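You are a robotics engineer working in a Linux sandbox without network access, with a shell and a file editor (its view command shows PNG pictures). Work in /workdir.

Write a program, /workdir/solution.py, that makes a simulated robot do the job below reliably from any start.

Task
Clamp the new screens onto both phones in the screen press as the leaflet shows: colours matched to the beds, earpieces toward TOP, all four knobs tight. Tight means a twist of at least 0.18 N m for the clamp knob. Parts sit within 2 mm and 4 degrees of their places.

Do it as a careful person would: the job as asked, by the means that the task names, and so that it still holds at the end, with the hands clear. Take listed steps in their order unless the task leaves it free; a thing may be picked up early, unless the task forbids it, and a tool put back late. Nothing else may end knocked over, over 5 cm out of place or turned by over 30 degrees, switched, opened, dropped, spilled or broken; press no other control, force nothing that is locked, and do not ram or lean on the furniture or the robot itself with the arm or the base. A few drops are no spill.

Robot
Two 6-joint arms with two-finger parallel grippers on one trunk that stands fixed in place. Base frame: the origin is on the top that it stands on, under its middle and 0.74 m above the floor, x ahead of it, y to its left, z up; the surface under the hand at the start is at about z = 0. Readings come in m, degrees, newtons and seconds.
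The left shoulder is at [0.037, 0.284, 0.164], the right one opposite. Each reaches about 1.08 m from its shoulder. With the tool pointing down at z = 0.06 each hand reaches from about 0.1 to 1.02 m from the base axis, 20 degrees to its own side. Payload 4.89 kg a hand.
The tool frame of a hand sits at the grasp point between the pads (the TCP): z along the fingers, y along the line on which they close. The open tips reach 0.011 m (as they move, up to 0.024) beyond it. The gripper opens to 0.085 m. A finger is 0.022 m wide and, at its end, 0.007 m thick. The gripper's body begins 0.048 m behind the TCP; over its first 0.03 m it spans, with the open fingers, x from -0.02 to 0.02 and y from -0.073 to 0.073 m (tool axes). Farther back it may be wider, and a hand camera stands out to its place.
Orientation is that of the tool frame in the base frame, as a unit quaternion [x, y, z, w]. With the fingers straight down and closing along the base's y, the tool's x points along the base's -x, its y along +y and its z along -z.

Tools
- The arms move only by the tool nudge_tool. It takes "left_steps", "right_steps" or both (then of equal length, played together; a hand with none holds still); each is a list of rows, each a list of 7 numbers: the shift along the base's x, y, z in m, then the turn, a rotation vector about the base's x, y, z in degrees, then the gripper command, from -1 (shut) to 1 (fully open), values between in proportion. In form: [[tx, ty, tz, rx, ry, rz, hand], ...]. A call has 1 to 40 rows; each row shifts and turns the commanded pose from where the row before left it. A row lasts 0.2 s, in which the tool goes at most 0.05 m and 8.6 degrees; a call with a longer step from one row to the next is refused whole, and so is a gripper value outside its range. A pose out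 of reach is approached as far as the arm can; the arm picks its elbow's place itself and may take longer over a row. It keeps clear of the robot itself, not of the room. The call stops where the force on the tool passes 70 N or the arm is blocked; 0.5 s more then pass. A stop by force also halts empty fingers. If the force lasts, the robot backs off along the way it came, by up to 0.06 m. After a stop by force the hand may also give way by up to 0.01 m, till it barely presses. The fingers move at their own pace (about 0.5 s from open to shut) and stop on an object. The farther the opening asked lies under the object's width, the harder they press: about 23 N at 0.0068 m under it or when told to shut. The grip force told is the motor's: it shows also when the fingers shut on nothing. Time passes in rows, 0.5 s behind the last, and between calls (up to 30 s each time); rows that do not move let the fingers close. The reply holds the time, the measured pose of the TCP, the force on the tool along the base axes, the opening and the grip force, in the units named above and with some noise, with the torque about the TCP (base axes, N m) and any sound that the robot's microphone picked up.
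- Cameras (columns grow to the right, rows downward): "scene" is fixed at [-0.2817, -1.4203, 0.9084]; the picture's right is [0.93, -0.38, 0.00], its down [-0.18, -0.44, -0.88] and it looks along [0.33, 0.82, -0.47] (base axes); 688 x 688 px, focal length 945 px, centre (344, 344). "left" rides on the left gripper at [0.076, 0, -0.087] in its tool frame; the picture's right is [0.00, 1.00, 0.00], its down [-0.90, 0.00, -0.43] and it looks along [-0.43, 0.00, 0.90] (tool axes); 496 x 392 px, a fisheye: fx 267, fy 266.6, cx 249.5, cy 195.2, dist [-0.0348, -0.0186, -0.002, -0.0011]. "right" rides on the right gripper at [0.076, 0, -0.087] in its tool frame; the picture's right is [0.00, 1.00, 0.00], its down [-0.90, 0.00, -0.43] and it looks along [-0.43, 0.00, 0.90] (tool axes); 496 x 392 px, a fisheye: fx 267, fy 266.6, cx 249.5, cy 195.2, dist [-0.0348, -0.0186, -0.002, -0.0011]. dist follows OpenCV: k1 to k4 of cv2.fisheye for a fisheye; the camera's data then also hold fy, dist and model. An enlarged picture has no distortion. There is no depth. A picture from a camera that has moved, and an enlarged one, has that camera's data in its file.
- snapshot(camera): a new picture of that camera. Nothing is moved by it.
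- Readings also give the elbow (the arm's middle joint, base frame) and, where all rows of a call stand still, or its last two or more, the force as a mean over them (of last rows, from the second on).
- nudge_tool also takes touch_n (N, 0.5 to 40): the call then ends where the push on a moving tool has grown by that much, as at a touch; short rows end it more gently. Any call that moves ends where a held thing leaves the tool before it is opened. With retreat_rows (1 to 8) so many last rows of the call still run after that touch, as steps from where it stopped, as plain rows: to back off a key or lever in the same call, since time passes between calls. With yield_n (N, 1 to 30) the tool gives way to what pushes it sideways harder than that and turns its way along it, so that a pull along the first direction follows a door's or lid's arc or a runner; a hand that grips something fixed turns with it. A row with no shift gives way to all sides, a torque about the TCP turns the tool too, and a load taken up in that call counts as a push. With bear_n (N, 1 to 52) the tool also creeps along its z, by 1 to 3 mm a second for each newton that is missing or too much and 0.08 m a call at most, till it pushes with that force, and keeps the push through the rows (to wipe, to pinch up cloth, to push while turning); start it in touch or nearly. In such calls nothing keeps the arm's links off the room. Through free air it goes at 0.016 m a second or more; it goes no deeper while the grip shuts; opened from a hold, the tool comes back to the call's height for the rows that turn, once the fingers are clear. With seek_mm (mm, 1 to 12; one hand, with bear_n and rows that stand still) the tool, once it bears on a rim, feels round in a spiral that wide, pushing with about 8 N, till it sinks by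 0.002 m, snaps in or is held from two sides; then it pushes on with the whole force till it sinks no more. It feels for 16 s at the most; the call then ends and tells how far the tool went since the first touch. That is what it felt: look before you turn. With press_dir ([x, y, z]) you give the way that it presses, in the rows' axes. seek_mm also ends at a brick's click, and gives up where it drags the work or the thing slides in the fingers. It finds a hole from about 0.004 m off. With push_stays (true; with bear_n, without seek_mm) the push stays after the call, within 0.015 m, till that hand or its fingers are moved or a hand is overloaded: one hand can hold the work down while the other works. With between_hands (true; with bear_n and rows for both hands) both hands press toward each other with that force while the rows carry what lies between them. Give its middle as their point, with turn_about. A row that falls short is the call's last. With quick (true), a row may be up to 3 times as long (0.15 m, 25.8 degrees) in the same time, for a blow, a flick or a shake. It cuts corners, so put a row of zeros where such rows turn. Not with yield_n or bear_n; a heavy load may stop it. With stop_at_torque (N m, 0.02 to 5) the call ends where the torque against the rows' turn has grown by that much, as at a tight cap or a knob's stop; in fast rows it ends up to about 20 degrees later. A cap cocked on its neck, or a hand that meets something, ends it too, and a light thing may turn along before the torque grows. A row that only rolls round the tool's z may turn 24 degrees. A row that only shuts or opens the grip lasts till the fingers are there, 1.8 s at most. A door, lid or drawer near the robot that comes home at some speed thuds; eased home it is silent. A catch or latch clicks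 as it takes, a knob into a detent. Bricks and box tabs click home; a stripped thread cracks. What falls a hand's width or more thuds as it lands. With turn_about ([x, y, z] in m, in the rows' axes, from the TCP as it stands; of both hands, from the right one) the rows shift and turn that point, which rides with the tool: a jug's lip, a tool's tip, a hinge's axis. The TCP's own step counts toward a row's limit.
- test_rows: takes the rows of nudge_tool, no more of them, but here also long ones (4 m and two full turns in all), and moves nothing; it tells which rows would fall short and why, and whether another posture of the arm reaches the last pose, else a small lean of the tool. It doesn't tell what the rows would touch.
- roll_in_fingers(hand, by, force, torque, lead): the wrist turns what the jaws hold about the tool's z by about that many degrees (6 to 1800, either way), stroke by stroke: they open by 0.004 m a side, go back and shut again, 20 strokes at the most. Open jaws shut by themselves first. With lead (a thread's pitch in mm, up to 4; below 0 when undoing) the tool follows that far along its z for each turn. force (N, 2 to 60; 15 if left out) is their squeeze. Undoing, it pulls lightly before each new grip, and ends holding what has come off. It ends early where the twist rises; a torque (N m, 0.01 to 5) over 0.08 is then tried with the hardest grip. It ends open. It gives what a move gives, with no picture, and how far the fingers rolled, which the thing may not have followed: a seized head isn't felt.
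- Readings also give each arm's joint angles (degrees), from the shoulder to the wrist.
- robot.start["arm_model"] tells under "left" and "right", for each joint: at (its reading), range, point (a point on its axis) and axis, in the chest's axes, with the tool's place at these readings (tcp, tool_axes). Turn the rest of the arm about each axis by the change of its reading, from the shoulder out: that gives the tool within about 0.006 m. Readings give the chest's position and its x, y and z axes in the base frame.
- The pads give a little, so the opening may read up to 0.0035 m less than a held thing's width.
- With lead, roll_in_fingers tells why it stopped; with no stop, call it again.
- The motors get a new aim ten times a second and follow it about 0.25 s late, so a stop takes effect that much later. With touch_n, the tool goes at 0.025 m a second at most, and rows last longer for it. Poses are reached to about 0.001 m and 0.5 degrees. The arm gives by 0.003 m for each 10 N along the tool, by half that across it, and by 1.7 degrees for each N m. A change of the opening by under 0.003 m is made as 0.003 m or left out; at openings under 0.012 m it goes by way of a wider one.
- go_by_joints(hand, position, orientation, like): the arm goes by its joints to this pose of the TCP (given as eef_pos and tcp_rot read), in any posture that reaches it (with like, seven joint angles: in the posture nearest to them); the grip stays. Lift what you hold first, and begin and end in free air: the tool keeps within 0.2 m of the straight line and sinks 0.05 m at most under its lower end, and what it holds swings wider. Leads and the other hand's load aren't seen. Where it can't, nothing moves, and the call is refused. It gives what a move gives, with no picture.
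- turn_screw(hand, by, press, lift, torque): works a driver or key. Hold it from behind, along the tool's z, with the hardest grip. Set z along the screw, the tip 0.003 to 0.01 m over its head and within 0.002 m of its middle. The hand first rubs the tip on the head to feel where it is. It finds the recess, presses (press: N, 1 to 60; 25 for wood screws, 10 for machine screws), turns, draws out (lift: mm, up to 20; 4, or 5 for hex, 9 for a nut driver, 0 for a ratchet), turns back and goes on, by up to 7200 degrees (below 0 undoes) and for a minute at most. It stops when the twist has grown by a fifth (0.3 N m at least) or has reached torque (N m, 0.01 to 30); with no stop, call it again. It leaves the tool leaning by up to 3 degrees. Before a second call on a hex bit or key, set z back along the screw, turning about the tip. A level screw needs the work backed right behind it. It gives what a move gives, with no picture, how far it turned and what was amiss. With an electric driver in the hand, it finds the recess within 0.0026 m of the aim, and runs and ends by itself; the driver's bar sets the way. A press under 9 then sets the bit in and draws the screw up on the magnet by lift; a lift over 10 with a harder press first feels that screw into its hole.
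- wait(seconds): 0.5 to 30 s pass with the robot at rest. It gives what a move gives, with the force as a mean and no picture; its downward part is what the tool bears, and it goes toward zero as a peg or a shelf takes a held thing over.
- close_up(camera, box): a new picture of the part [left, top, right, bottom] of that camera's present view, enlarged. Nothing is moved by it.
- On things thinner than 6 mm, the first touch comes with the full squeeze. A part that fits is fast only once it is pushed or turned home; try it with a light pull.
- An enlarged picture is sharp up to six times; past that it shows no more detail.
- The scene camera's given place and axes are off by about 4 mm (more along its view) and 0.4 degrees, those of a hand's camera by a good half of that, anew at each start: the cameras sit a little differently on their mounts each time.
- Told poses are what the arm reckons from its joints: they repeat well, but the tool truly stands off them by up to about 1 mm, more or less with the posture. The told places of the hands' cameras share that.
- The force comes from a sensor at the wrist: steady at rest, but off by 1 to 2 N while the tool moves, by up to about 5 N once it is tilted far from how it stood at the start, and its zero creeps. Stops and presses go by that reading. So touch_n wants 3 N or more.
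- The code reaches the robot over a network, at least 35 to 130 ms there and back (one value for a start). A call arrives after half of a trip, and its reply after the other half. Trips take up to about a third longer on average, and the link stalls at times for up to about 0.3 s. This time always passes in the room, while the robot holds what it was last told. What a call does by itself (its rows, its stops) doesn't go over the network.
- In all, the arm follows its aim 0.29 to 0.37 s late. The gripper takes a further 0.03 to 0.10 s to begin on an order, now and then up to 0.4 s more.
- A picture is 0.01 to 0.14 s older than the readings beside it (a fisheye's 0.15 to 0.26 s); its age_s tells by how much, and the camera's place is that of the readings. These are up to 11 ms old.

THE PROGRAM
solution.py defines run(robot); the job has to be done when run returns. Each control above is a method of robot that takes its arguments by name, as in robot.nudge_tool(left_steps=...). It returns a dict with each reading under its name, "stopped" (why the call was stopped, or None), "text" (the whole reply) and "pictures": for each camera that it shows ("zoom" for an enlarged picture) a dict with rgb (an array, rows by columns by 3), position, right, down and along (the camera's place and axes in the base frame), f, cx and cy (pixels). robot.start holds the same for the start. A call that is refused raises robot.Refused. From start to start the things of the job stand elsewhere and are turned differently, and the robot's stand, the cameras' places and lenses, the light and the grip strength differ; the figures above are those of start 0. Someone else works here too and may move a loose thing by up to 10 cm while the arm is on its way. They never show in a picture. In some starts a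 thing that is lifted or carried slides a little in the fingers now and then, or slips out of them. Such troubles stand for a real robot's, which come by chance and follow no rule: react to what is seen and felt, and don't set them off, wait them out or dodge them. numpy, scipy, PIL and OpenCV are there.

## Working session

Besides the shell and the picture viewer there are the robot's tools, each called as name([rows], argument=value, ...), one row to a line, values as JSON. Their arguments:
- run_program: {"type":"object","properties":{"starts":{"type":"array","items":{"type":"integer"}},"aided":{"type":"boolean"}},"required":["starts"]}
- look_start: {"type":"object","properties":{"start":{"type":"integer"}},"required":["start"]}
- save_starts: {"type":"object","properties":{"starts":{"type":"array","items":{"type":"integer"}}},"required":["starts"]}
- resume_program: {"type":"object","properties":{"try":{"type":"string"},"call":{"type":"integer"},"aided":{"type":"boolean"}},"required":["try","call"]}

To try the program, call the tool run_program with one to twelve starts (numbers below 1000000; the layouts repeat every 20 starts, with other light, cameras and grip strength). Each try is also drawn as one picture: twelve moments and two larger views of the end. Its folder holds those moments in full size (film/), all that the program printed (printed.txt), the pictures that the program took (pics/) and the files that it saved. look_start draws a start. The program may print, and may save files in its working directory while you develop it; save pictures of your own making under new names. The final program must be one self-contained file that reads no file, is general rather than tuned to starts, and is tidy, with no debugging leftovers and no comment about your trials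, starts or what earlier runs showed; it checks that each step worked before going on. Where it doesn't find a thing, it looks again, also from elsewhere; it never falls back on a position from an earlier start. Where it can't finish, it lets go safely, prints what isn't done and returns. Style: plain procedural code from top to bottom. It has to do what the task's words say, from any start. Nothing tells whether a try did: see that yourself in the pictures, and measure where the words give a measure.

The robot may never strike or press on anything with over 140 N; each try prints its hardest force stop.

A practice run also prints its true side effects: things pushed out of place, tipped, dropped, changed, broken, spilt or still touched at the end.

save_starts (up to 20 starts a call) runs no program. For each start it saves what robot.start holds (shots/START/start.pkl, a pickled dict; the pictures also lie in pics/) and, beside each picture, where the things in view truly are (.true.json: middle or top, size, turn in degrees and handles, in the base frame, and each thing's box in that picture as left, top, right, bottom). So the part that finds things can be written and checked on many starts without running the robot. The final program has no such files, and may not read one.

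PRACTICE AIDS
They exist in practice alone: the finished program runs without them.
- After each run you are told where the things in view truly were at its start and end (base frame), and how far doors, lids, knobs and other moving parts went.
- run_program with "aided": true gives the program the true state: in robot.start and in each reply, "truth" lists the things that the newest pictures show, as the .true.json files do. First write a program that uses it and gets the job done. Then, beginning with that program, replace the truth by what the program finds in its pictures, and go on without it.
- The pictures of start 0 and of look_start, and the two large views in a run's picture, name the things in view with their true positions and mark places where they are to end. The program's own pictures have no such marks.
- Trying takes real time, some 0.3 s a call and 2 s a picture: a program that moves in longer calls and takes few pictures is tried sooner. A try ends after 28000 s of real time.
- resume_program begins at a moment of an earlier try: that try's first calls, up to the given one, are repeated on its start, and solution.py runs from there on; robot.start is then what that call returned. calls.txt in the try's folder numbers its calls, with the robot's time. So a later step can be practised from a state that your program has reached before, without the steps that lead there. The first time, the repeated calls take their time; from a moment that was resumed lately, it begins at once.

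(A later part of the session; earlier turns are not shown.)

```bash
cd /workdir; grep -v "nudge_tool {'touch_n" runs/019_start101/dbg.txt | cut -c1-260 | tail -120
```

```text
 340.3 #191  sight v41 ('[197.8 370.6 15.4 7.3 -0.3 0.1]', 'rel', '[-6.1 0.3 -0.6 -0.7 -0.3 0.1]') [0.86, 0.86, 0.7, 0.62]
 349.0 #195  pick True 0.0569
 353.8 #198  grip v42 False [1.7 0.7 -2.3 -1.1 -12.5 1.8] [0.73, 0.64, 0.73, 0.61]
 357.2 #201  grip v43 False [-4.9 -1.0 -7.5 0.9 4.6 -0.5] [0.72, 0.75, 0.62, 0.56]
 360.0 #204  grip v44 True [-1.3 0.0 -0.1 -0.0 -0.6 -0.2] [0.73, 0.72, 0.54, 0.61]
 362.3 #205  settle failed [-0.3 -0.3 -4.0 0.3 -1.1 0.6]
 362.3 #205  lower False [ 0.3  0.3 29. ] 1.31
 366.0 #209  grip v45 True [0.2 -0.0 -0.0 0.1 -0.1 -0.1] [0.73, 0.8, 0.54, 0.63]
 376.9 #215  lower True [0.1 0.6 0.9] 0.38
 382.9 #220  sight v46 ('[371.7 180.3 29.2 -0.9 1.5 1.2]', 'rel', '[3.7 -0.9 0.9 -0.8 1.5 1.2]') [0.73, 0.73, 0.73, 0.48]
 382.9 #220 FAILED
 382.9 #222 CHOOSE screen white [371.7 180.3 29.2 -0.9 1.5 1.2] ('right', '[0.0 0.0 15.0 0.0 0.0 0.0]', '[368.0 181.3 28.3 -0.0 0.0 0.0]') cpu 18
 391.8 #226  sight v47 ('[372.7 181.5 34.2 0.4 -4.8 0.5]', 'rel', '[0.9 1.3 5.0 1.4 -6.3 -0.8]') [0.63, 0.86, 0.67, 0.52]
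 405.8 #234  pick True 0.0572
 408.2 #237  grip v48 True [0.4 0.1 -0.4 -0.1 -0.4 -0.3] [0.78, 0.78, 0.61, 0.59]
 419.3 #243  lower True [ 0.3 -0.3  0.1] 0.27
 424.9 #248  sight v49 ('[367.9 181.2 28.2 0.1 0.3 0.2]', 'rel', '[-0.2 -0.1 -0.2 0.2 0.3 0.2]') [0.86, 0.86, 0.81, 0.83]
 424.9 #248 DONE
 424.9 #250 CHOOSE screen black [282.3 -137.6 16.0 8.0 0.0 0.0] ('right', '[0.0 0.0 15.0 0.0 0.0 0.0]', '[368.0 89.3 28.3 -0.0 0.0 0.0]') cpu 19
 432.7 #254  sight v50 ('[281.1 -134.1 14.3 6.3 0.1 -0.3]', 'rel', '[-0.6 3.6 -1.7 -1.7 0.1 -0.3]') [1.0, 1.0, 0.52, 0.98]
 443.2 #259  pick True 0.0569
 448.2 #262  grip v51 True [0.8 0.5 0.2 -0.2 -0.0 1.4] [0.9, 0.75, 0.9, 0.74]
 459.3 #268  lower True [0.6 0.5 0.2] 0.39
 465.1 #273  sight v52 ('[367.1 89.8 28.1 -0.1 -0.3 -1.0]', 'rel', '[-0.9 0.5 -0.2 -0.1 -0.3 -1.0]') [0.91, 0.91, 0.51, 0.76]
 465.1 #273 DONE
 465.1 #275 CHOOSE pad None [362.5 300.5 16.0 8.0 0.0 0.0] ('right', '[0.0 0.0 14.0 0.0 0.0 0.0]', '[368.0 181.3 32.3 -0.0 0.0 0.0]') cpu 20
 471.3 #279  sight v53 ('[364.0 303.7 16.6 7.4 0.2 0.1]', 'rel', '[2.0 2.9 0.6 -0.6 0.2 0.1]') [1.0, 1.0, 0.68, 0.54]
 481.2 #284  pick True 0.0569
 484.4 #287  grip v54 True [-0.0 0.8 0.2 -0.0 -0.2 1.4] [0.91, 0.91, 0.91, 0.7]
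 495.9 #293  lower True [ 0.3  0.1 -0.2] 0.15
 501.7 #298  sight v55 ('[368.1 181.4 32.9 -0.1 0.5 0.2]', 'rel', '[0.1 0.1 0.6 -0.0 0.5 0.2]') [0.99, 0.99, 0.84, 0.51]
 501.7 #298 DONE
 501.7 #300 CHOOSE pad None [425.4 -31.3 16.0 8.0 0.0 0.0] ('right', '[0.0 0.0 14.0 0.0 0.0 0.0]', '[368.0 89.3 32.3 -0.0 0.0 0.0]') cpu 21
 508.3 #304  sight v56 ('[426.7 -29.6 16.2 6.3 0.2 0.1]', 'rel', '[1.5 1.5 0.2 -1.7 0.2 0.1]') [1.0, 1.0, 0.66, 0.59]
 522.4 #312  pick True 0.0572
 526.1 #315  grip v57 True [0.7 0.6 0.2 -0.0 -0.0 0.8] [0.87, 0.87, 0.88, 0.66]
 537.3 #321  lower True [ 0.4  0.4 -0.4] 0.37
 543.0 #326  sight v58 ('[368.4 89.4 31.9 -0.2 0.3 0.1]', 'rel', '[0.4 0.1 -0.4 -0.2 0.3 0.1]') [1.0, 1.0, 0.82, 0.54]
 543.0 #326 DONE
 555.2 #332 CHOOSE plate None [350.5 390.5 16.0 8.0 0.0 0.0] ('left', '[0.0 0.0 12.0 0.0 0.0 0.0]', '[367.6 181.3 36.6 -0.0 0.0 0.0]') cpu 23
 564.7 #336  sight v59 ('[352.3 390.8 16.3 7.4 -0.0 0.1]', 'rel', '[1.8 0.1 0.3 -0.6 -0.0 0.1]') [1.0, 1.0, 0.79, 0.91]
 578.5 #344  pick True 0.0569
 583.1 #347  grip v60 True [-0.1 0.5 0.1 0.1 -0.0 0.7] [1.0, 0.83, 1.0, 0.73]
 594.0 #353  lower True [-0.1 -0.   0.9] 0.32
 599.6 #358  sight v61 ('[367.5 181.3 35.5 -0.2 0.0 0.1]', 'rel', '[-0.1 0.0 -1.0 -0.1 0.0 0.1]') [1.0, 1.0, 1.0, 0.54]
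 599.6 #358 DONE
 599.6 #360 CHOOSE plate None [436.5 -116.5 16.0 8.0 0.0 0.0] ('left', '[0.0 0.0 12.0 0.0 0.0 0.0]', '[367.5 89.3 36.6 -0.0 0.0 0.0]') cpu 24
 607.4 #364  sight v62 ('[435.6 -116.9 16.1 6.3 -0.1 0.1]', 'rel', '[-1.0 -0.3 0.1 -1.7 -0.1 0.1]') [1.0, 1.0, 0.61, 1.0]
 616.0 #368  pick True 0.0569
 620.5 #371  grip v63 True [-0.1 0.2 0.3 -0.0 -0.0 0.6] [1.0, 1.0, 0.78, 1.0]
 626.2 #373  lower True [-0.3 -0.2 -0.3] 0.14
 632.1 #378  sight v64 ('[367.2 89.8 35.5 -0.0 0.1 0.1]', 'rel', '[-0.4 0.4 -1.1 -0.0 0.1 0.1]') [1.0, 1.0, 1.0, 0.55]
 632.1 #378 DONE
 632.1 #380 CHOOSE bar None [236.3 559.2 10.0 117.0 0.0 0.0] ('left', '[-1.8 0.0 18.1 0.0 15.0 0.0]', '[367.6 181.3 46.6 180.0 0.0 0.0]') cpu 26
 646.7 #385  sight v65 ('[235.3 556.1 9.7 117.6 0.1 0.1]', 'rel', '[-2.3 2.4 -0.3 0.6 0.1 0.1]') [0.97, 0.97, 0.8, 0.44]
 655.4 #389  pick True 0.0158
 666.6 #393  grip v66 True [-0.3 -0.3 -2.7 -0.2 1.9 -0.1] [0.59, 0.51, 0.72, 0.52]
 678.0 #399  lower True [ 0.6  0.2 -1.4] 0.32
 683.6 #404  sight v67 ('[367.7 181.5 46.1 179.8 0.6 -0.1]', 'rel', '[-0.1 -0.1 -0.5 -0.2 0.6 -0.1]') [0.88, 0.88, 0.68, 0.37]
 683.6 #404 DONE
 697.7 #410 CHOOSE bar None [537.7 -336.4 10.0 45.0 0.0 0.0] ('right', '[0.0 0.0 16.1 0.0 0.0 0.0]', '[368.0 89.3 48.3 -0.0 0.0 0.0]') cpu 27
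 705.9 #414  sight v68 ('[539.0 -339.4 12.3 44.1 1.0 -0.0]', 'rel', '[-1.2 -3.1 2.3 -0.9 1.0 -0.0]') [0.94, 0.94, 0.76, 0.41]
 719.8 #422  pick True 0.0158
 727.5 #425  grip v69 True [0.5 0.9 -0.0 -0.0 0.1 0.1] [0.91, 0.91, 0.91, 0.73]
 733.3 #427  lower True [0.5 0.4 0.7] 0.69
 738.9 #432  sight v70 ('[367.9 89.5 49.2 -0.1 1.5 0.0]', 'rel', '[-0.1 0.2 0.9 -0.0 1.5 0.0]') [0.91, 0.95, 0.57, 0.43]
 738.9 #432 DONE
 751.3 #438 CHOOSE knob None [484.7 455.8 20.0 0.0 0.0 0.0] ('left', '[0.0 0.0 8.6 30.0 0.0 0.0]', '[283.6 181.4 72.1 -0.0 0.0 0.0]') cpu 29
 761.0 #442  sight v71 ('[485.0 459.3 20.0 0.0 -0.0 0.0]', 'rel', '[0.3 3.5 0.0 0.0 -0.0 0.0]') [0.95]
 774.6 #450  pick True 0.0281
 780.0 #453  grip v72 True [0.2 -0.1 -0.5 0.0 -0.0 0.0] [0.93]
 790.4 #459  lower True [-0.2 -0.6 -0.1] 0.36
 859.5 #471     roll_in_fingers {'hand': 'left', 'by': 900, 'force': 15, 'torque': 0.08, 'lead': 1.0} [0.2836, 0.181, 0.0773] 0.0418 [0.0, 0.0, 0.7] fingers rolled: 900.0 | strokes: 6
 922.1 #472     roll_in_fingers {'hand': 'left', 'by': 900, 'force': 15, 'torque': 0.08, 'lead': 1.0} [0.284, 0.1812, 0.0741] 0.0418 [0.1, -0.1, 0.9] fingers rolled: 900.0 | strokes: 6
 925.1 #474 DONE
 925.1 #476 CHOOSE knob None [326.2 578.7 20.0 0.0 0.0 0.0] ('left', '[0.0 0.0 8.6 60.0 0.0 0.0]', '[451.6 181.3 72.1 -0.0 0.0 0.0]') cpu 30
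 934.0 #480  sight v73 ('[320.1 577.4 19.6 0.0 0.0 -0.0]', 'rel', '[-6.1 -1.2 -0.4 0.0 0.0 -0.0]') [0.95]
 947.7 #488  pick True 0.0277
 955.4 #491  grip v74 True [0.1 -0.2 -0.4 -0.0 -0.0 0.0] [0.95]
 961.7 #494  lower True [-0.  -0.5 -0.3] 0.26
1025.3 #503     roll_in_fingers {'hand': 'left', 'by': 900, 'force': 15, 'torque': 0.08, 'lead': 1.0} [0.4518, 0.181, 0.077] 0.0418 [0.1, -0.1, 0.8] fingers rolled: 900.0 | strokes: 6
1085.1 #504     roll_in_fingers {'hand': 'left', 'by': 900, 'force': 15, 'torque': 0.08, 'lead': 1.0} [0.4518, 0.1805, 0.0743] 0.0418 [0.1, -0.4, 0.9] fingers rolled: 900.0 | strokes: 6
1088.1 #506 DONE
1088.1 #508 CHOOSE knob None [225.8 -229.1 20.0 0.0 0.0 0.0] ('left', '[0.0 0.0 8.6 -60.0 0.0 0.0]', '[283.5 89.4 72.1 -0.0 0.0 0.0]') cpu 30
1097.8 #512  sight v75 ('[229.8 -233.7 20.2 0.0 -0.0 -0.0]', 'rel', '[3.9 -4.6 0.2 0.0 -0.0 -0.0]') [0.86]
1111.5 #520  pick True 0.0281
1117.6 #523  grip v76 True [0.6 -0.3 -0.3 0.0 -0.0 -0.0] [0.98]
1122.5 #525  lower True [0.1 0.2 0.2] 0.26
1187.7 #534     roll_in_fingers {'hand': 'left', 'by': 900, 'force': 15, 'torque': 0.08, 'lead': 1.0} [0.2837, 0.0891, 0.077] 0.0407 [-0.7, -1.4, 0.9] fingers rolled: 900.0 | strokes: 6
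1248.7 #535     roll_in_fingers {'hand': 'left', 'by': 900, 'force': 15, 'torque': 0.08, 'lead': 1.0} [0.2836, 0.0892, 0.0741] 0.0407 [0.0, -1.1, 0.9] fingers rolled: 900.0 | strokes: 6
1251.7 #537 DONE
1264.1 #543 CHOOSE knob None [401.4 -369.3 20.0 0.0 0.0 0.0] ('right', '[0.0 0.0 8.6 0.0 0.0 0.0]', '[452.0 89.2 73.8 -0.0 0.0 0.0]') cpu 31
1272.9 #547  sight v77 ('[402.7 -371.8 20.4 -0.0 -0.0 -0.0]', 'rel', '[1.3 -2.5 0.4 -0.0 -0.0 -0.0]') [0.91]
1282.6 #552  pick True 0.0281
1291.1 #555  grip v78 True [-0.0 0.5 0.9 0.0 -0.0 0.0] [0.86]
1297.4 #558  lower True [ 0.6  0.3 -0.1] 0.04
1371.2 #571     roll_in_fingers {'hand': 'right', 'by': 900, 'force': 15, 'torque': 0.08, 'lead': 1.0} [0.4525, 0.0888, 0.0775] 0.0418 [-0.1, -0.2, 0.3] fingers rolled: 900.0 | strokes: 6
1433.4 #572     roll_in_fingers {'hand': 'right', 'by': 900, 'force': 15, 'torque': 0.08, 'lead': 1.0} [0.4525, 0.0892, 0.076] 0.0418 [-0.2, -0.4, 0.1] fingers rolled: 900.0 | strokes: 6
1436.4 #574 DONE
1464.2 #585     roll_in_fingers {'hand': 'right', 'by': 180, 'force': 15, 'torque': 0.35, 'lead': 1.0} [0.2848, 0.1807, 0.0789] 0.0418 [-0.4, 0.1, 0.3] fingers rolled: 180.0 | strokes: 2
1494.1 #598     roll_in_fingers {'hand': 'right', 'by': 180, 'force': 15, 'torque': 0.35, 'lead': 1.0} [0.4524, 0.1809, 0.0797] 0.0418 [-0.1, -0.5, 1.3] fingers rolled: 180.0 | strokes: 2
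1523.4 #610     roll_in_fingers {'hand': 'right', 'by': 180, 'force': 15, 'torque': 0.35, 'lead': 1.0} [0.2844, 0.0892, 0.0788] 0.041 [-0.1, -0.2, 0.6] fingers rolled: 180.0 | strokes: 2
1553.4 #623     roll_in_fingers {'hand': 'right', 'by': 180, 'force': 15, 'torque': 0.35, 'lead': 1.0} [0.4523, 0.0889, 0.0792] 0.0418 [-0.3, 0.0, 1.0] fingers rolled: 180.0 | strokes: 2
1584.4 #636     roll_in_fingers {'hand': 'right', 'by': 180, 'force': 15, 'torque': 0.35, 'lead': 1.0} [0.2843, 0.1809, 0.0788] 0.0418 [-0.5, 0.0, 0.6] fingers rolled: 180.0 | strokes: 2
1614.3 #649     roll_in_fingers {'hand': 'right', 'by': 180, 'force': 15, 'torque': 0.35, 'lead': 1.0} [0.4528, 0.1806, 0.0788] 0.0418 [0.0, 0.1, 0.8] fingers rolled: 180.0 | strokes: 2
1639.6 #658     roll_in_fingers {'hand': 'right', 'by': 180, 'force': 15, 'torque': 0.35, 'lead': 1.0} [0.2843, 0.0892, 0.0795] 0.041 [-0.1, 0.3, 0.6] fingers rolled: 180.0 | strokes: 2
1669.3 #671     roll_in_fingers {'hand': 'right', 'by': 180, 'force': 15, 'torque': 0.35, 'lead': 1.0} [0.4529, 0.0885, 0.0789] 0.0418 [-0.1, 0.2, 0.4] fingers rolled: 180.0 | strokes: 2
1706.2 #684     roll_in_fingers {'hand': 'right', 'by': 180, 'force': 15, 'torque': 0.35, 'lead': 1.0} [0.2843, 0.1812, 0.0795] 0.041 [-0.2, 0.2, 0.6] fingers rolled: 36.0 | strokes: 2 | stopped: the twist at the wrist rose to the torque asked for
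1733.7 #693     roll_in_fingers {'hand': 'right', 'by': 180, 'force': 15, 'torque': 0.35, 'lead': 1.0} [0.4527, 0.1806, 0.0795] 0.0418 [0.2, 0.3, 0.3] fingers rolled: 36.0 | strokes: 2 | stopped: the twist at the wrist rose to the torque asked for
1766.3 #706     roll_in_fingers {'hand': 'right', 'by': 180, 'force': 15, 'torque': 0.35, 'lead': 1.0} [0.2845, 0.0887, 0.0797] 0.041 [-0.5, 0.4, 0.7] fingers rolled: 36.0 | strokes: 2 | stopped: the twist at the wrist rose to the torque asked for
1794.5 #715     roll_in_fingers {'hand': 'right', 'by': 180, 'force': 15, 'torque': 0.35, 'lead': 1.0} [0.4524, 0.0892, 0.0797] 0.041 [0.0, 0.4, 0.6] fingers rolled: 46.0 | strokes: 2 | stopped: the twist at the wrist rose to the torque asked for
1809.4 #724     nudge_tool {'stop_at_torque': 0.27} [0.2838, 0.1816, 0.0787] 0.0281 [0.3, 1.4, 0.9] stopped in row 2 (right hand): the torque grew by the amount asked; the commanded pose is now the measured one
1809.4 #724  proof True -0.1 [0.17, -0.1, 0.05]
1824.1 #733     nudge_tool {'stop_at_torque': 0.27} [0.4522, 0.1811, 0.0797] 0.0277 [-0.1, 0.7, 1.2] stopped in row 3 (right hand): the torque grew by the amount asked; the commanded pose is now the measured one
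1824.1 #733  proof True -0.2 [-0.06, -0.03, -0.16]
1842.5 #745     nudge_tool {'stop_at_torque': 0.27} [0.2841, 0.0894, 0.0795] 0.0281 [0.6, 0.5, 1.3] stopped in row 3 (right hand): the torque grew by the amount asked; the commanded pose is now the measured one
1842.5 #745  proof True -0.5 [0.22, -0.23, -0.04]
1862.3 #758     nudge_tool {'stop_at_torque': 0.27} [0.4517, 0.0903, 0.0798] 0.0277 [-0.6, 0.0, 1.9] stopped in row 3 (right hand): the torque grew by the amount asked; the commanded pose is now the measured one
1862.3 #758  proof True -0.7 [0.01, 0.11, -0.35]
1870.6 #762 END tests 137 cpu 32
```

```bash
cd /workdir; grep -v "nudge_tool {'touch_n" runs/019_start103/dbg.txt | cut -c1-260 | uniq -f3 | head -120
```

```text
   5.1 #1     nudge_tool {} [0.0799, 0.1175, 0.6984] 0.0852 [0.5, -0.2, 0.0] head pan, tilt: [-1.6, 67.0]
  13.3 #2     nudge_tool {} [0.0799, -0.1178, 0.6986] 0.0852 [-0.4, 0.1, -0.3] head pan, tilt: [-1.6, 67.0]
  17.0 #3     nudge_tool {} [0.3861, 0.0283, 0.3466] 0.0852 [0.1, -0.7, -0.1] head pan, tilt: [-1.6, 67.0]
  18.4 #4     nudge_tool {} [0.3861, 0.0283, 0.3467] 0.0852 [0.2, -0.8, -0.1] head pan, tilt: [-1.6, 67.0]
  24.0 #6     nudge_tool {} [0.3499, 0.0893, 0.4193] 0.0852 [0.5, -0.4, 0.1] head pan, tilt: [-1.6, 67.0]
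  28.6 #9     nudge_tool {} [0.3498, 0.0893, 0.4196] 0.0852 [-0.2, 0.2, -0.9] head pan, tilt: [-1.6, 67.0]
  33.1 #12     nudge_tool {} [0.3499, 0.0897, 0.4196] 0.0852 [0.1, 0.2, 0.3] head pan, tilt: [-1.6, 67.0]
  37.7 #15     nudge_tool {} [0.3501, 0.0897, 0.4202] 0.0852 [-0.7, 0.2, 0.3] head pan, tilt: [-1.6, 67.0]
  43.2 #18     nudge_tool {} [0.3499, 0.3493, 0.4194] 0.0852 [-0.1, -0.2, 0.2] head pan, tilt: [-1.6, 67.0]
  47.7 #21     nudge_tool {} [0.3499, 0.3499, 0.4196] 0.0852 [-0.3, -0.8, -0.7] head pan, tilt: [-1.6, 67.0]
  52.3 #24     nudge_tool {} [0.3501, 0.3498, 0.4193] 0.0852 [-0.1, 0.1, 0.4] head pan, tilt: [-1.6, 67.0]
  56.8 #27     nudge_tool {} [0.3503, 0.3497, 0.4196] 0.0852 [-0.1, 0.0, 0.0] head pan, tilt: [-1.6, 67.0]
  63.4 #30     nudge_tool {} [0.3857, 0.0282, 0.3468] 0.0852 [0.2, 0.8, -0.2] head pan, tilt: [-1.6, 67.0]
  67.1 #31     nudge_tool {} [0.0799, 0.1178, 0.6993] 0.0852 [0.5, 0.4, 0.6] head pan, tilt: [-1.6, 67.0]
  70.8 #32     nudge_tool {} [0.3863, -0.0284, 0.3465] 0.0852 [-0.6, 0.5, 0.3] head pan, tilt: [-1.6, 67.0]
  72.2 #33     nudge_tool {} [0.3862, -0.0283, 0.3465] 0.0852 [-0.5, 0.3, 0.3] head pan, tilt: [-1.6, 67.0]
  77.8 #35     nudge_tool {} [0.3501, -0.0097, 0.4192] 0.0852 [-0.3, 0.1, 0.0] head pan, tilt: [-1.6, 67.0]
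  82.3 #38     nudge_tool {} [0.3502, -0.0105, 0.4192] 0.0852 [-0.3, 0.4, -0.1] head pan, tilt: [-1.6, 67.0]
  86.9 #41     nudge_tool {} [0.3503, -0.0105, 0.4189] 0.0852 [0.4, 0.6, 0.3] head pan, tilt: [-1.6, 67.0]
  91.5 #44     nudge_tool {} [0.3503, -0.0104, 0.4192] 0.0852 [-0.1, 0.0, 0.1] head pan, tilt: [-1.6, 67.0]
  97.0 #47     nudge_tool {} [0.3501, -0.2697, 0.4191] 0.0852 [0.0, 0.7, 0.2] head pan, tilt: [-1.6, 67.0]
 101.6 #50     nudge_tool {} [0.3501, -0.2698, 0.4195] 0.0852 [-0.4, 0.2, 0.1] head pan, tilt: [-1.6, 67.0]
 106.1 #53     nudge_tool {} [0.35, -0.2699, 0.4192] 0.0852 [0.1, 0.0, -0.1] head pan, tilt: [-1.6, 67.0]
 110.7 #56     nudge_tool {} [0.35, -0.27, 0.4195] 0.0852 [-0.1, 0.6, -0.2] head pan, tilt: [-1.6, 67.0]
 110.7 #57 ROOM 0.65 0.598 [454.0 10.0 0.0 -1.0 0.0 0.0]
 110.7 #57 LOOSE v15 pad(0.335,0.138,v8.5) pad(0.247,-0.201,v6.7) plate(0.348,0.218,v6.7) body(0.174,0.156,v5.9) plate(0.232,-0.288,v3.0) screen(0.189,0.240,v2.8) body(0.093,-0.171,v2.5) bar(0.484,0.371,v2.3) knob(0.354,0.379,v2.0) knob(0.387,-0.359,v1.6) knob
 125.2 #59     nudge_tool {} [0.2681, -0.0169, 0.2559] 0.0852 [0.0, 0.1, 0.3] head pan, tilt: [-1.6, 67.0]
 131.4 #62     nudge_tool {} [0.268, -0.0163, 0.1345] 0.0852 [0.5, 0.0, 0.5] head pan, tilt: [-1.6, 67.0]
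 135.6 #65     nudge_tool {} [0.2678, -0.0163, 0.1343] 0.0852 [0.3, 0.1, 0.3] head pan, tilt: [-1.6, 67.0]
 141.7 #68     nudge_tool {} [0.2676, -0.0164, 0.1345] 0.0852 [0.6, 0.0, 0.2] head pan, tilt: [-1.6, 67.0]
 145.9 #71     nudge_tool {} [0.2676, -0.0164, 0.1343] 0.0852 [-0.1, 0.4, -0.4] head pan, tilt: [-1.6, 67.0]
 152.0 #74     nudge_tool {} [0.2248, 0.0251, 0.1544] 0.0852 [0.3, 0.2, 0.1] head pan, tilt: [-1.6, 67.0]
 155.4 #77     nudge_tool {} [0.3107, -0.0585, 0.1543] 0.0852 [-0.2, 0.8, 0.3] head pan, tilt: [-1.6, 67.0]
 158.3 #80     nudge_tool {} [0.3093, 0.0261, 0.1541] 0.0852 [0.4, 0.2, 0.2] head pan, tilt: [-1.6, 67.0]
 162.1 #83     nudge_tool {} [0.3027, 0.0197, 0.1447] 0.0852 [0.1, -0.7, 1.2] head pan, tilt: [-1.6, 67.0]
 162.1 #84 CALIB v24 right True [267.5 -15.2 16.2 0.1 0.0 0.0] [0.3 -0.6 1.4 0.2 0.0 0.1] 1
 168.2 #86     nudge_tool {} [0.3865, -0.0282, 0.345] 0.0852 [-0.4, 0.5, 0.4] head pan, tilt: [-1.6, 67.0]
 172.0 #87     nudge_tool {} [0.0806, -0.1175, 0.6979] 0.0852 [0.4, 0.8, 0.2] head pan, tilt: [-1.6, 67.0]
 175.7 #88     nudge_tool {} [0.3862, 0.0281, 0.3467] 0.0852 [0.3, 0.5, 0.2] head pan, tilt: [-1.6, 67.0]
 178.9 #90     nudge_tool {} [0.268, -0.016, 0.2558] 0.0852 [0.7, 1.0, 0.0] head pan, tilt: [-1.6, 67.0]
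 185.1 #93     nudge_tool {} [0.268, -0.0162, 0.1349] 0.0852 [0.5, 0.2, -0.3] head pan, tilt: [-1.6, 67.0]
 189.3 #96     nudge_tool {} [0.268, -0.016, 0.1346] 0.0852 [0.2, 0.1, 0.1] head pan, tilt: [-1.6, 67.0]
 195.4 #99     nudge_tool {} [0.2678, -0.0159, 0.1348] 0.0852 [-0.3, 0.1, 0.2] head pan, tilt: [-1.6, 67.0]
 199.5 #102     nudge_tool {} [0.2679, -0.0159, 0.1347] 0.0852 [0.3, -0.1, -0.5] head pan, tilt: [-1.6, 67.0]
 205.7 #105     nudge_tool {} [0.3129, 0.0234, 0.1546] 0.0852 [0.5, 0.3, -0.5] head pan, tilt: [-1.6, 67.0]
 209.1 #108     nudge_tool {} [0.2233, -0.0558, 0.1545] 0.0852 [0.5, 0.4, 0.0] head pan, tilt: [-1.6, 67.0]
 212.0 #111     nudge_tool {} [0.3076, -0.061, 0.1548] 0.0852 [-0.2, -0.3, -0.6] head pan, tilt: [-1.6, 67.0]
 215.7 #114     nudge_tool {} [0.3009, -0.0541, 0.1449] 0.0852 [0.4, 1.1, -1.1] head pan, tilt: [-1.6, 67.0]
 215.7 #115 CALIB v33 left True [268.5 -14.9 15.9 0.1 0.0 0.0] [0.3 -3.0 -3.0 -0.0 -0.4 -0.3] 1
 222.2 #117     nudge_tool {} [0.3864, 0.0281, 0.3455] 0.0852 [0.3, -0.5, -0.3] head pan, tilt: [-1.6, 67.0]
 225.9 #118     nudge_tool {} [0.0802, 0.1181, 0.6977] 0.0852 [0.9, 0.3, 0.2] head pan, tilt: [-1.6, 67.0]
 229.6 #119     nudge_tool {} [0.3862, -0.0281, 0.3451] 0.0852 [0.2, 0.6, 0.5] head pan, tilt: [-1.6, 67.0]
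 229.6 #121 CHOOSE body white [174.5 155.5 16.0 -8.0 0.0 0.0] ('right', '[0.0 0.0 10.0 0.0 0.0 0.0]', '[267.5 30.8 24.2 0.1 0.0 0.0]') cpu 10
 235.9 #123     nudge_tool {} [0.1748, 0.1552, 0.0948] 0.0852 [0.7, 0.2, 0.6] head pan, tilt: [-1.6, 67.0]
 237.5 #124     nudge_tool {} [0.1748, 0.1552, 0.0948] 0.0692 [0.6, 0.4, 0.5] head pan, tilt: [-1.6, 67.0]
 237.5 #125  sight v34 ('[177.0 154.9 19.2 -8.0 0.2 -0.1]', 'rel', '[2.5 -0.2 3.2 0.0 0.2 -0.1]') [1.0, 1.0, 0.46, 0.77]
 240.0 #126     nudge_tool {} [0.177, 0.1549, 0.0524] 0.0692 [-0.5, 0.4, 0.9] head pan, tilt: [-1.6, 67.0]
 244.1 #128     nudge_tool {} [0.177, 0.1548, 0.0279] 0.0568 [0.6, 0.0, 0.7] head pan, tilt: [-1.6, 67.0]
 246.2 #129     nudge_tool {} [0.177, 0.1546, 0.0622] 0.0568 [0.0, 0.0, -0.5] head pan, tilt: [-1.6, 67.0]
 246.2 #129  pick True 0.0568
 249.9 #131     nudge_tool {} [0.268, 0.0305, 0.0891] 0.0568 [0.0, 0.5, -0.8] head pan, tilt: [-1.6, 67.0]
 249.9 #132  grip v35 True [0.1 0.0 0.0 -0.1 -0.1 0.1] [0.83, 0.67, 0.71, 0.95]
 252.6 #133     nudge_tool {} [0.268, 0.0304, 0.0566] 0.0568 [-0.1, 0.5, -0.5] head pan, tilt: [-1.6, 67.0]
 253.9 #134     nudge_tool {} [0.2671, 0.0306, 0.0574] 0.0568 [0.6, 0.3, -0.8] head pan, tilt: [-1.6, 67.0]
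 257.6 #135  lower True [ 0.   0.3 -0.2] 0.22
 259.1 #136     nudge_tool {} [0.2674, 0.031, 0.0327] 0.0692 [0.2, 0.7, 0.6] head pan, tilt: [-1.6, 67.0]
 261.0 #137     nudge_tool {} [0.2674, 0.0306, 0.0626] 0.0692 [0.1, 0.3, 0.2] head pan, tilt: [-1.6, 67.0]
 263.5 #139     nudge_tool {} [0.2671, 0.0303, 0.104] 0.0692 [0.3, 0.9, 0.3] head pan, tilt: [-1.6, 67.0]
 263.5 #140  sight v36 ('[267.5 30.8 24.3 0.5 0.1 -0.1]', 'rel', '[0.0 -0.0 0.1 0.4 0.1 -0.1]') [0.99, 0.88, 0.99, 0.74]
 263.5 #140 DONE
 263.5 #142 CHOOSE body black [93.3 -170.6 16.0 -12.0 0.0 0.0] ('right', '[0.0 0.0 10.0 0.0 0.0 0.0]', '[267.6 -61.2 24.2 0.1 0.0 0.0]') cpu 12
 268.6 #144     nudge_tool {} [0.0932, -0.1705, 0.0959] 0.0692 [0.5, 0.8, 0.0] head pan, tilt: [-1.6, 67.0]
 270.0 #145     nudge_tool {} [0.0931, -0.1705, 0.0959] 0.0692 [0.4, 0.7, 0.2] head pan, tilt: [-1.6, 67.0]
 270.0 #146  sight v37 ('[96.1 -171.9 18.9 -10.3 0.2 0.0]', 'rel', '[3.0 -0.7 2.9 1.7 0.2 0.0]') [1.0, 1.0, 0.58, 0.51]
 272.5 #147     nudge_tool {} [0.0958, -0.1726, 0.0536] 0.0692 [0.1, 0.6, 0.7] head pan, tilt: [-1.6, 67.0]
 273.8 #148     nudge_tool {} [0.097, -0.1716, 0.0536] 0.0692 [0.0, 0.6, 0.3] head pan, tilt: [-1.6, 67.0]
 275.2 #149     nudge_tool {} [0.096, -0.1728, 0.0547] 0.0692 [0.2, 0.9, 0.1] head pan, tilt: [-1.6, 67.0]
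 276.5 #150     nudge_tool {} [0.096, -0.1718, 0.0536] 0.0692 [0.1, 0.5, 0.7] head pan, tilt: [-1.6, 67.0]
 277.8 #151     nudge_tool {} [0.096, -0.1718, 0.0536] 0.0692 [0.0, 0.7, 0.7] head pan, tilt: [-1.6, 67.0]
 281.9 #153     nudge_tool {} [0.0961, -0.1718, 0.0287] 0.0568 [0.2, 0.6, 0.6] head pan, tilt: [-1.6, 67.0]
 284.0 #154     nudge_tool {} [0.0958, -0.172, 0.064] 0.0568 [0.4, 0.8, -0.6] head pan, tilt: [-1.6, 67.0]
 284.0 #154  pick True 0.0568
 287.9 #156     nudge_tool {} [0.2675, -0.0611, 0.0919] 0.0568 [0.0, 0.2, -0.4] head pan, tilt: [-1.6, 67.0]
 287.9 #157  grip v38 True [0.2 0.3 0.0 -0.1 0.0 0.1] [0.79, 0.88, 0.62, 0.91]
 290.5 #158     nudge_tool {} [0.2677, -0.0621, 0.0589] 0.0568 [0.1, 0.8, -0.4] head pan, tilt: [-1.6, 67.0]
 291.8 #159     nudge_tool {} [0.2677, -0.0611, 0.0585] 0.0568 [0.2, 0.6, -0.3] head pan, tilt: [-1.6, 67.0]
 293.1 #160     nudge_tool {} [0.2668, -0.061, 0.0594] 0.0568 [0.3, 0.2, -0.4] head pan, tilt: [-1.6, 67.0]
 294.5 #161     nudge_tool {} [0.268, -0.0611, 0.0591] 0.0568 [0.6, 0.4, -0.8] head pan, tilt: [-1.6, 67.0]
 295.8 #162     nudge_tool {} [0.2678, -0.0622, 0.0588] 0.0568 [-0.2, 0.2, -0.5] head pan, tilt: [-1.6, 67.0]
 299.5 #163  lower True [-0.  -0.2 -0. ] 0.29
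 301.0 #164     nudge_tool {} [0.2674, -0.0616, 0.0338] 0.0692 [0.0, 0.3, 0.8] head pan, tilt: [-1.6, 67.0]
 302.7 #165     nudge_tool {} [0.2671, -0.0616, 0.0641] 0.0692 [-0.1, 0.3, 0.0] head pan, tilt: [-1.6, 67.0]
 305.1 #167     nudge_tool {} [0.2679, -0.0611, 0.104] 0.0692 [0.4, 0.6, -0.1] head pan, tilt: [-1.6, 67.0]
 305.1 #168  sight v39 ('[267.6 -61.5 24.3 0.2 0.3 0.1]', 'rel', '[0.0 -0.3 0.1 0.1 0.3 0.1]') [0.83, 0.49, 0.97, 0.81]
 305.1 #168 DONE
 305.1 #170 CHOOSE screen white [189.5 239.5 16.0 -8.0 0.0 0.0] ('right', '[0.0 0.0 15.0 0.0 0.0 0.0]', '[267.5 30.8 27.2 0.1 0.0 0.0]') cpu 13
 311.8 #172     nudge_tool {} [0.1903, 0.2394, 0.1008] 0.0692 [-0.3, 0.3, 0.4] head pan, tilt: [-1.6, 67.0]
 313.1 #173     nudge_tool {} [0.1903, 0.2394, 0.1008] 0.0692 [-0.2, 0.3, 0.4] head pan, tilt: [-1.6, 67.0]
 313.1 #174  sight v40 ('[189.6 241.8 14.1 -8.0 0.2 0.0]', 'rel', '[-0.2 2.2 -1.9 -0.0 0.2 0.0]') [0.86, 0.86, 0.59, 0.46]
 315.7 #175     nudge_tool {} [0.1896, 0.2417, 0.0541] 0.0692 [0.1, 0.4, 1.0] head pan, tilt: [-1.6, 67.0]
 320.1 #177     nudge_tool {} [0.1894, 0.2415, 0.0288] 0.0568 [0.0, 0.4, 0.5] head pan, tilt: [-1.6, 67.0]
 322.3 #178     nudge_tool {} [0.1896, 0.2415, 0.0641] 0.0568 [0.0, 0.8, -0.3] head pan, tilt: [-1.6, 67.0]
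 322.3 #178  pick True 0.0568
 326.9 #180     nudge_tool {} [0.2673, 0.0307, 0.0915] 0.0568 [-0.2, 0.9, -0.2] head pan, tilt: [-1.6, 67.0]
 326.9 #181  grip v41 True [-0.1 -0.1 -0.2 0.0 0.1 -0.6] [0.73, 0.8, 0.68, 0.8]
 329.3 #182     nudge_tool {} [0.2674, 0.0308, 0.067] 0.0568 [0.2, 0.6, 0.3] head pan, tilt: [-1.6, 67.0]
 330.7 #183     nudge_tool {} [0.2675, 0.0308, 0.0669] 0.0568 [0.2, 0.7, 0.4] head pan, tilt: [-1.6, 67.0]
 332.0 #184     nudge_tool {} [0.2674, 0.0307, 0.0668] 0.0568 [0.5, 1.1, 0.2] head pan, tilt: [-1.6, 67.0]
 333.3 #185     nudge_tool {} [0.2672, 0.0308, 0.0676] 0.0568 [0.1, 1.3, -0.3] head pan, tilt: [-1.6, 67.0]
 334.6 #186     nudge_tool {} [0.2673, 0.0299, 0.0674] 0.0568 [0.0, 1.0, 0.1] head pan, tilt: [-1.6, 67.0]
 338.2 #187  lower True [-0.  -0.   0.7] 0.18
 339.7 #188     nudge_tool {} [0.2674, 0.0305, 0.0428] 0.0688 [0.1, 0.5, 0.2] head pan, tilt: [-1.6, 67.0]
 341.4 #189     nudge_tool {} [0.2674, 0.0303, 0.0733] 0.0688 [-0.3, 0.5, 0.1] head pan, tilt: [-1.6, 67.0]
 343.9 #191     nudge_tool {} [0.267, 0.0308, 0.113] 0.0688 [0.3, 0.7, 0.4] head pan, tilt: [-1.6, 67.0]
 343.9 #192  sight v42 ('[267.1 31.2 27.2 0.1 0.4 0.2]', 'rel', '[-0.3 0.4 0.0 0.0 0.4 0.2]') [0.85, 0.85, 0.81, 0.69]
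 343.9 #192 DONE
 348.8 #194     nudge_tool {} [0.3865, -0.0282, 0.3473] 0.0688 [-0.2, 1.0, 0.1] head pan, tilt: [-1.6, 67.0]
 352.5 #195     nudge_tool {} [0.0802, -0.1176, 0.6997] 0.0688 [0.4, 0.7, 0.8] head pan, tilt: [-1.6, 67.0]
 356.2 #196     nudge_tool {} [0.3865, 0.0282, 0.3453] 0.0852 [-0.1, -0.1, 0.2] head pan, tilt: [-1.6, 67.0]
 356.2 #197    test: left hand would fall short: row 37 (row 37: the arm would meet the robot's body; short by 0.015 m and 0.0 degrees; no clear posture reaches the last pose from here; it do
```

```bash
cd /workdir; cat > dev/v.sh <<'EOF'
#!/bin/bash
# usage: v.sh rundir [from-call] [n]
grep -v "nudge_tool {'touch_n" $1/dbg.txt | grep -v "nudge_tool {} .*head pan, tilt: \[[-0-9., ]*\]$" | awk -v f=${2:-0} '{c=substr($2,2)+0; if (c>=f) print}' | cut -c1-${4:-230} | head -${3:-80}
EOF
chmod +x dev/v.sh
sed -i "s/extra = r\['text'\].split('chest axes')\[-1\].split('\\\\n', 1)\[1:\]/extra = [''.join(l + '\\\\n' for l in r['text'].split('chest axes')[-1].split('\\\\n')[1:] if not l.startswith('head pan'))]/" dev/dbg.py; grep -n "extra =" dev/dbg.py
dev/v.sh runs/019_start103 192 70
```

```text
28:                extra = [''.join(l + '\n' for l in r['text'].split('chest axes')[-1].split('\n')[1:] if not l.startswith('head pan'))]
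 343.9 #192  sight v42 ('[267.1 31.2 27.2 0.1 0.4 0.2]', 'rel', '[-0.3 0.4 0.0 0.0 0.4 0.2]') [0.85, 0.85, 0.81, 0.69]
 343.9 #192 DONE
 356.2 #197    test: left hand would fall short: row 37 (row 37: the arm would meet the robot's body; short by 0.015 m and 0.0 degrees; no clear posture reaches the last pose from here; it do
 356.2 #198    test: left hand would fall short: row 37 (row 37: the arm would meet the robot's body; short by 0.015 m and 0.0 degrees; no clear posture reaches the last pose from here; it do
 356.2 #199    test: left hand would fall short: row 20 (row 20: the arm would meet the robot's body; short by 0.017 m and 0.0 degrees; no clear posture reaches the last pose from here; it do
 356.2 #200    test: left hand would fall short: row 36 (row 36: the arm would meet the robot's body; short by 0.015 m and 0.0 degrees; no clear posture reaches the last pose from here; it do
 356.2 #201    test: left hand would fall short: row 37 (row 37: the arm would meet the robot's body; short by 0.017 m and 0.0 degrees; no clear posture reaches the last pose from here; it do
 356.2 #202    test: left hand would fall short: row 22 (row 22: the arm would meet the robot's body; short by 0.02 m and 0.0 degrees; no clear posture reaches the last pose from here; it doe
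 356.2 #203    test: left hand would fall short: row 37 (row 37: the arm would meet the robot's body; short by 0.017 m and 0.0 degrees; no clear posture reaches the last pose from here; it do
 356.2 #204    test: left hand would fall short: row 36 (row 36: the arm would meet the robot's body; short by 0.015 m and 0.0 degrees; no clear posture reaches the last pose from here; it do
 356.2 #205    test: left hand would fall short: row 22 (row 22: the arm would meet the robot's body; short by 0.02 m and 0.0 degrees; no clear posture reaches the last pose from here; it doe
 356.2 #206    test: left hand would fall short: row 20 (row 20: the arm would meet the robot's body; short by 0.017 m and 0.0 degrees; no clear posture reaches the last pose from here; it do
 356.2 #207    test: left hand would fall short: row 21 (row 21: the arm would meet the robot's body; short by 0.024 m and 0.0 degrees; no clear posture reaches the last pose from here; it do
 356.2 #208    test: left hand would fall short: row 20 (row 20: the arm would meet the robot's body; short by 0.017 m and 0.0 degrees; no clear posture reaches the last pose from here; it do
 356.2 #209    test: left hand would fall short: row 20 (row 20: the arm would meet the robot's body; short by 0.017 m and 0.0 degrees; no clear posture reaches the last pose from here; it do
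 356.2 #210    test: left hand would fall short: row 36 (row 36: the arm would meet the robot's body; short by 0.015 m and 0.0 degrees; no clear posture reaches the last pose from here; it do
 356.2 #211    test: left hand would fall short: row 20 (row 20: the arm would meet the robot's body; short by 0.018 m and 0.0 degrees; no clear posture reaches the last pose from here; it do
 356.2 #212    test: left hand would fall short: row 22 (row 22: the arm would meet the robot's body; short by 0.018 m and 0.0 degrees; no clear posture reaches the last pose from here; it do
 356.2 #213    test: left hand would fall short: row 20 (row 20: the arm would meet the robot's body; short by 0.018 m and 0.0 degrees; no clear posture reaches the last pose from here; it do
 356.2 #214    test: left hand would fall short: row 36 (row 36: the arm would meet the robot's body; short by 0.016 m and 0.0 degrees; no clear posture reaches the last pose from here; it do
 356.2 #215    test: left hand would fall short: row 22 (row 22: the arm would meet the robot's body; short by 0.018 m and 0.0 degrees; no clear posture reaches the last pose from here; it do
 356.2 #216    test: left hand would fall short: row 20 (row 20: the arm would meet the robot's body; short by 0.017 m and 0.0 degrees; no clear posture reaches the last pose from here; it do
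 356.2 #217    test: left hand would fall short: row 20 (row 20: the arm would meet the robot's body; short by 0.017 m and 0.0 degrees; no clear posture reaches the last pose from here; it do
 356.2 #218    test: left hand would fall short: row 21 (row 21: the arm would meet the robot's body; short by 0.024 m and 0.0 degrees; no clear posture reaches the last pose from here; it do
 356.2 #219    test: left hand would fall short: row 23 (row 23: the arm would meet the robot's body; short by 0.027 m and 0.0 degrees; no clear posture reaches the last pose from here; it do
 356.2 #220    test: left hand would fall short: row 21 (row 21: the arm would meet the robot's body; short by 0.021 m and 0.0 degrees; no clear posture reaches the last pose from here; it do
 356.2 #221    test: left hand would fall short: row 21 (row 21: the arm would meet the robot's body; short by 0.026 m and 0.0 degrees; no clear posture reaches the last pose from here; it do
 356.2 #222    test: left hand would fall short: row 37 (row 37: the arm would meet the robot's body; short by 0.015 m and 0.0 degrees; no clear posture reaches the last pose from here; it do
 356.2 #223    test: left hand would fall short: row 20 (row 20: the arm would meet the robot's body; short by 0.017 m and 0.0 degrees; no clear posture reaches the last pose from here; it do
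 356.2 #224    test: left hand would fall short: row 22 (row 22: the arm would meet the robot's body; short by 0.015 m and 0.0 degrees; no clear posture reaches the last pose from here; it do
 356.2 #225    test: left hand would fall short: row 36 (row 36: the arm would meet the robot's body; short by 0.015 m and 0.0 degrees; no clear posture reaches the last pose from here; it do
 356.2 #226    test: left hand would fall short: row 20 (row 20: the arm would meet the robot's body; short by 0.017 m and 0.0 degrees; no clear posture reaches the last pose from here; it do
 356.2 #227    test: left hand would fall short: row 20 (row 20: the arm would meet the robot's body; short by 0.018 m and 0.0 degrees; no clear posture reaches the last pose from here; it do
 356.2 #228    test: left hand would fall short: row 36 (row 36: the arm would meet the robot's body; short by 0.015 m and 0.0 degrees; no clear posture reaches the last pose from here; it do
 356.2 #229    test: left hand would fall short: row 22 (row 22: the arm would meet the robot's body; short by 0.015 m and 0.0 degrees; no clear posture reaches the last pose from here; it do
 356.2 #230    test: left hand would fall short: row 20 (row 20: the arm would meet the robot's body; short by 0.017 m and 0.0 degrees; no clear posture reaches the last pose from here; it do
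 356.2 #231    test: left hand would fall short: row 37 (row 37: the arm would meet the robot's body; short by 0.016 m and 0.0 degrees; no clear posture reaches the last pose from here; it do
 356.2 #232    test: left hand would fall short: row 21 (row 21: the arm would meet the robot's body; short by 0.026 m and 0.0 degrees; no clear posture reaches the last pose from here; it do
 356.2 #233    test: left hand would fall short: row 21 (row 21: the arm would meet the robot's body; short by 0.021 m and 0.0 degrees; no clear posture reaches the last pose from here; it do
 356.2 #234    test: left hand would fall short: row 23 (row 23: the arm would meet the robot's body; short by 0.02 m and 0.0 degrees; no clear posture reaches the last pose from here; it doe
 356.2 #235    test: left hand would fall short: row 23 (row 23: the arm would meet the robot's body; short by 0.036 m and 0.0 degrees; no clear posture reaches the last pose from here; it do
 356.2 #236    test: left hand would fall short: row 21 (row 21: the arm would meet the robot's body; short by 0.015 m and 0.0 degrees; no clear posture reaches the last pose from here; it do
 356.2 #237    test: left hand would fall short: row 21 (row 21: the arm would meet the robot's body; short by 0.026 m and 0.0 degrees; no clear posture reaches the last pose from here; it do
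 356.2 #238    test: left hand would fall short: row 20 (row 20: the arm would meet the robot's body; short by 0.02 m and 0.0 degrees; no clear posture reaches the last pose from here; it doe
 356.2 #239    test: left hand would fall short: row 21 (row 21: the arm would meet the robot's body; short by 0.018 m and 0.0 degrees; no clear posture reaches the last pose from here; it do
 356.2 #240    test: left hand would fall short: row 21 (row 21: the arm would meet the robot's body; short by 0.026 m and 0.0 degrees; no clear posture reaches the last pose from here; it do
 356.2 #241    test: left hand would fall short: row 21 (row 21: the arm would meet the robot's body; short by 0.015 m and 0.0 degrees; no clear posture reaches the last pose from here; it do
 356.2 #242    test: left hand would fall short: row 23 (row 23: the arm would meet the robot's body; short by 0.008 m and 0.0 degrees; no clear posture reaches the last pose from here; it do
 356.2 #243    test: left hand would fall short: row 22, 23 (row 22: the arm would meet the robot's body; short by 0.006 m and 0.0 degrees; no clear posture reaches the last pose from here; i
 356.2 #244    test: left hand would fall short: row 21 (row 21: the arm would meet the robot's body; short by 0.017 m and 0.0 degrees; no clear posture reaches the last pose from here; it do
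 356.2 #245    test: left hand would fall short: row 20 (row 20: the arm would meet the robot's body; short by 0.02 m and 0.0 degrees; no clear posture reaches the last pose from here; it doe
 356.2 #246    test: left hand would fall short: row 21 (row 21: the arm would meet the robot's body; short by 0.023 m and 0.0 degrees; no clear posture reaches the last pose from here; it do
 356.2 #247    test: left hand would fall short: row 21 (row 21: the arm would meet the robot's body; short by 0.023 m and 0.0 degrees; no clear posture reaches the last pose from here; it do
 356.2 #248    test: left hand would fall short: row 22, 23 (row 22: the arm would meet the robot's body; short by 0.008 m and 0.0 degrees; no clear posture reaches the last pose from here; i
 356.2 #248 CHOOSE screen black [84.3 -260.6 16.0 -8.0 0.0 0.0] None cpu 20
 356.2 #249    test: left hand would fall short: row 37 (row 37: the arm would meet the robot's body; short by 0.015 m and 0.0 degrees; no clear posture reaches the last pose from here; it do
 356.2 #250    test: left hand would fall short: row 37 (row 37: the arm would meet the robot's body; short by 0.015 m and 0.0 degrees; no clear posture reaches the last pose from here; it do
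 356.2 #251    test: left hand would fall short: row 20 (row 20: the arm would meet the robot's body; short by 0.017 m and 0.0 degrees; no clear posture reaches the last pose from here; it do
 356.2 #252    test: left hand would fall short: row 36 (row 36: the arm would meet the robot's body; short by 0.015 m and 0.0 degrees; no clear posture reaches the last pose from here; it do
 356.2 #253    test: left hand would fall short: row 37 (row 37: the arm would meet the robot's body; short by 0.017 m and 0.0 degrees; no clear posture reaches the last pose from here; it do
 356.2 #254    test: left hand would fall short: row 22 (row 22: the arm would meet the robot's body; short by 0.02 m and 0.0 degrees; no clear posture reaches the last pose from here; it doe
 356.2 #255    test: left hand would fall short: row 37 (row 37: the arm would meet the robot's body; short by 0.017 m and 0.0 degrees; no clear posture reaches the last pose from here; it do
 356.2 #256    test: left hand would fall short: row 36 (row 36: the arm would meet the robot's body; short by 0.015 m and 0.0 degrees; no clear posture reaches the last pose from here; it do
 356.2 #257    test: left hand would fall short: row 22 (row 22: the arm would meet the robot's body; short by 0.02 m and 0.0 degrees; no clear posture reaches the last pose from here; it doe
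 356.2 #258    test: left hand would fall short: row 20 (row 20: the arm would meet the robot's body; short by 0.017 m and 0.0 degrees; no clear posture reaches the last pose from here; it do
 356.2 #259    test: left hand would fall short: row 21 (row 21: the arm would meet the robot's body; short by 0.024 m and 0.0 degrees; no clear posture reaches the last pose from here; it do
 356.2 #260    test: left hand would fall short: row 20 (row 20: the arm would meet the robot's body; short by 0.017 m and 0.0 degrees; no clear posture reaches the last pose from here; it do
 356.2 #261    test: left hand would fall short: row 20 (row 20: the arm would meet the robot's body; short by 0.017 m and 0.0 degrees; no clear posture reaches the last pose from here; it do
 356.2 #262    test: left hand would fall short: row 36 (row 36: the arm would meet the robot's body; short by 0.015 m and 0.0 degrees; no clear posture reaches the last pose from here; it do
 356.2 #263    test: left hand would fall short: row 20 (row 20: the arm would meet the robot's body; short by 0.018 m and 0.0 degrees; no clear posture reaches the last pose from here; it do
```

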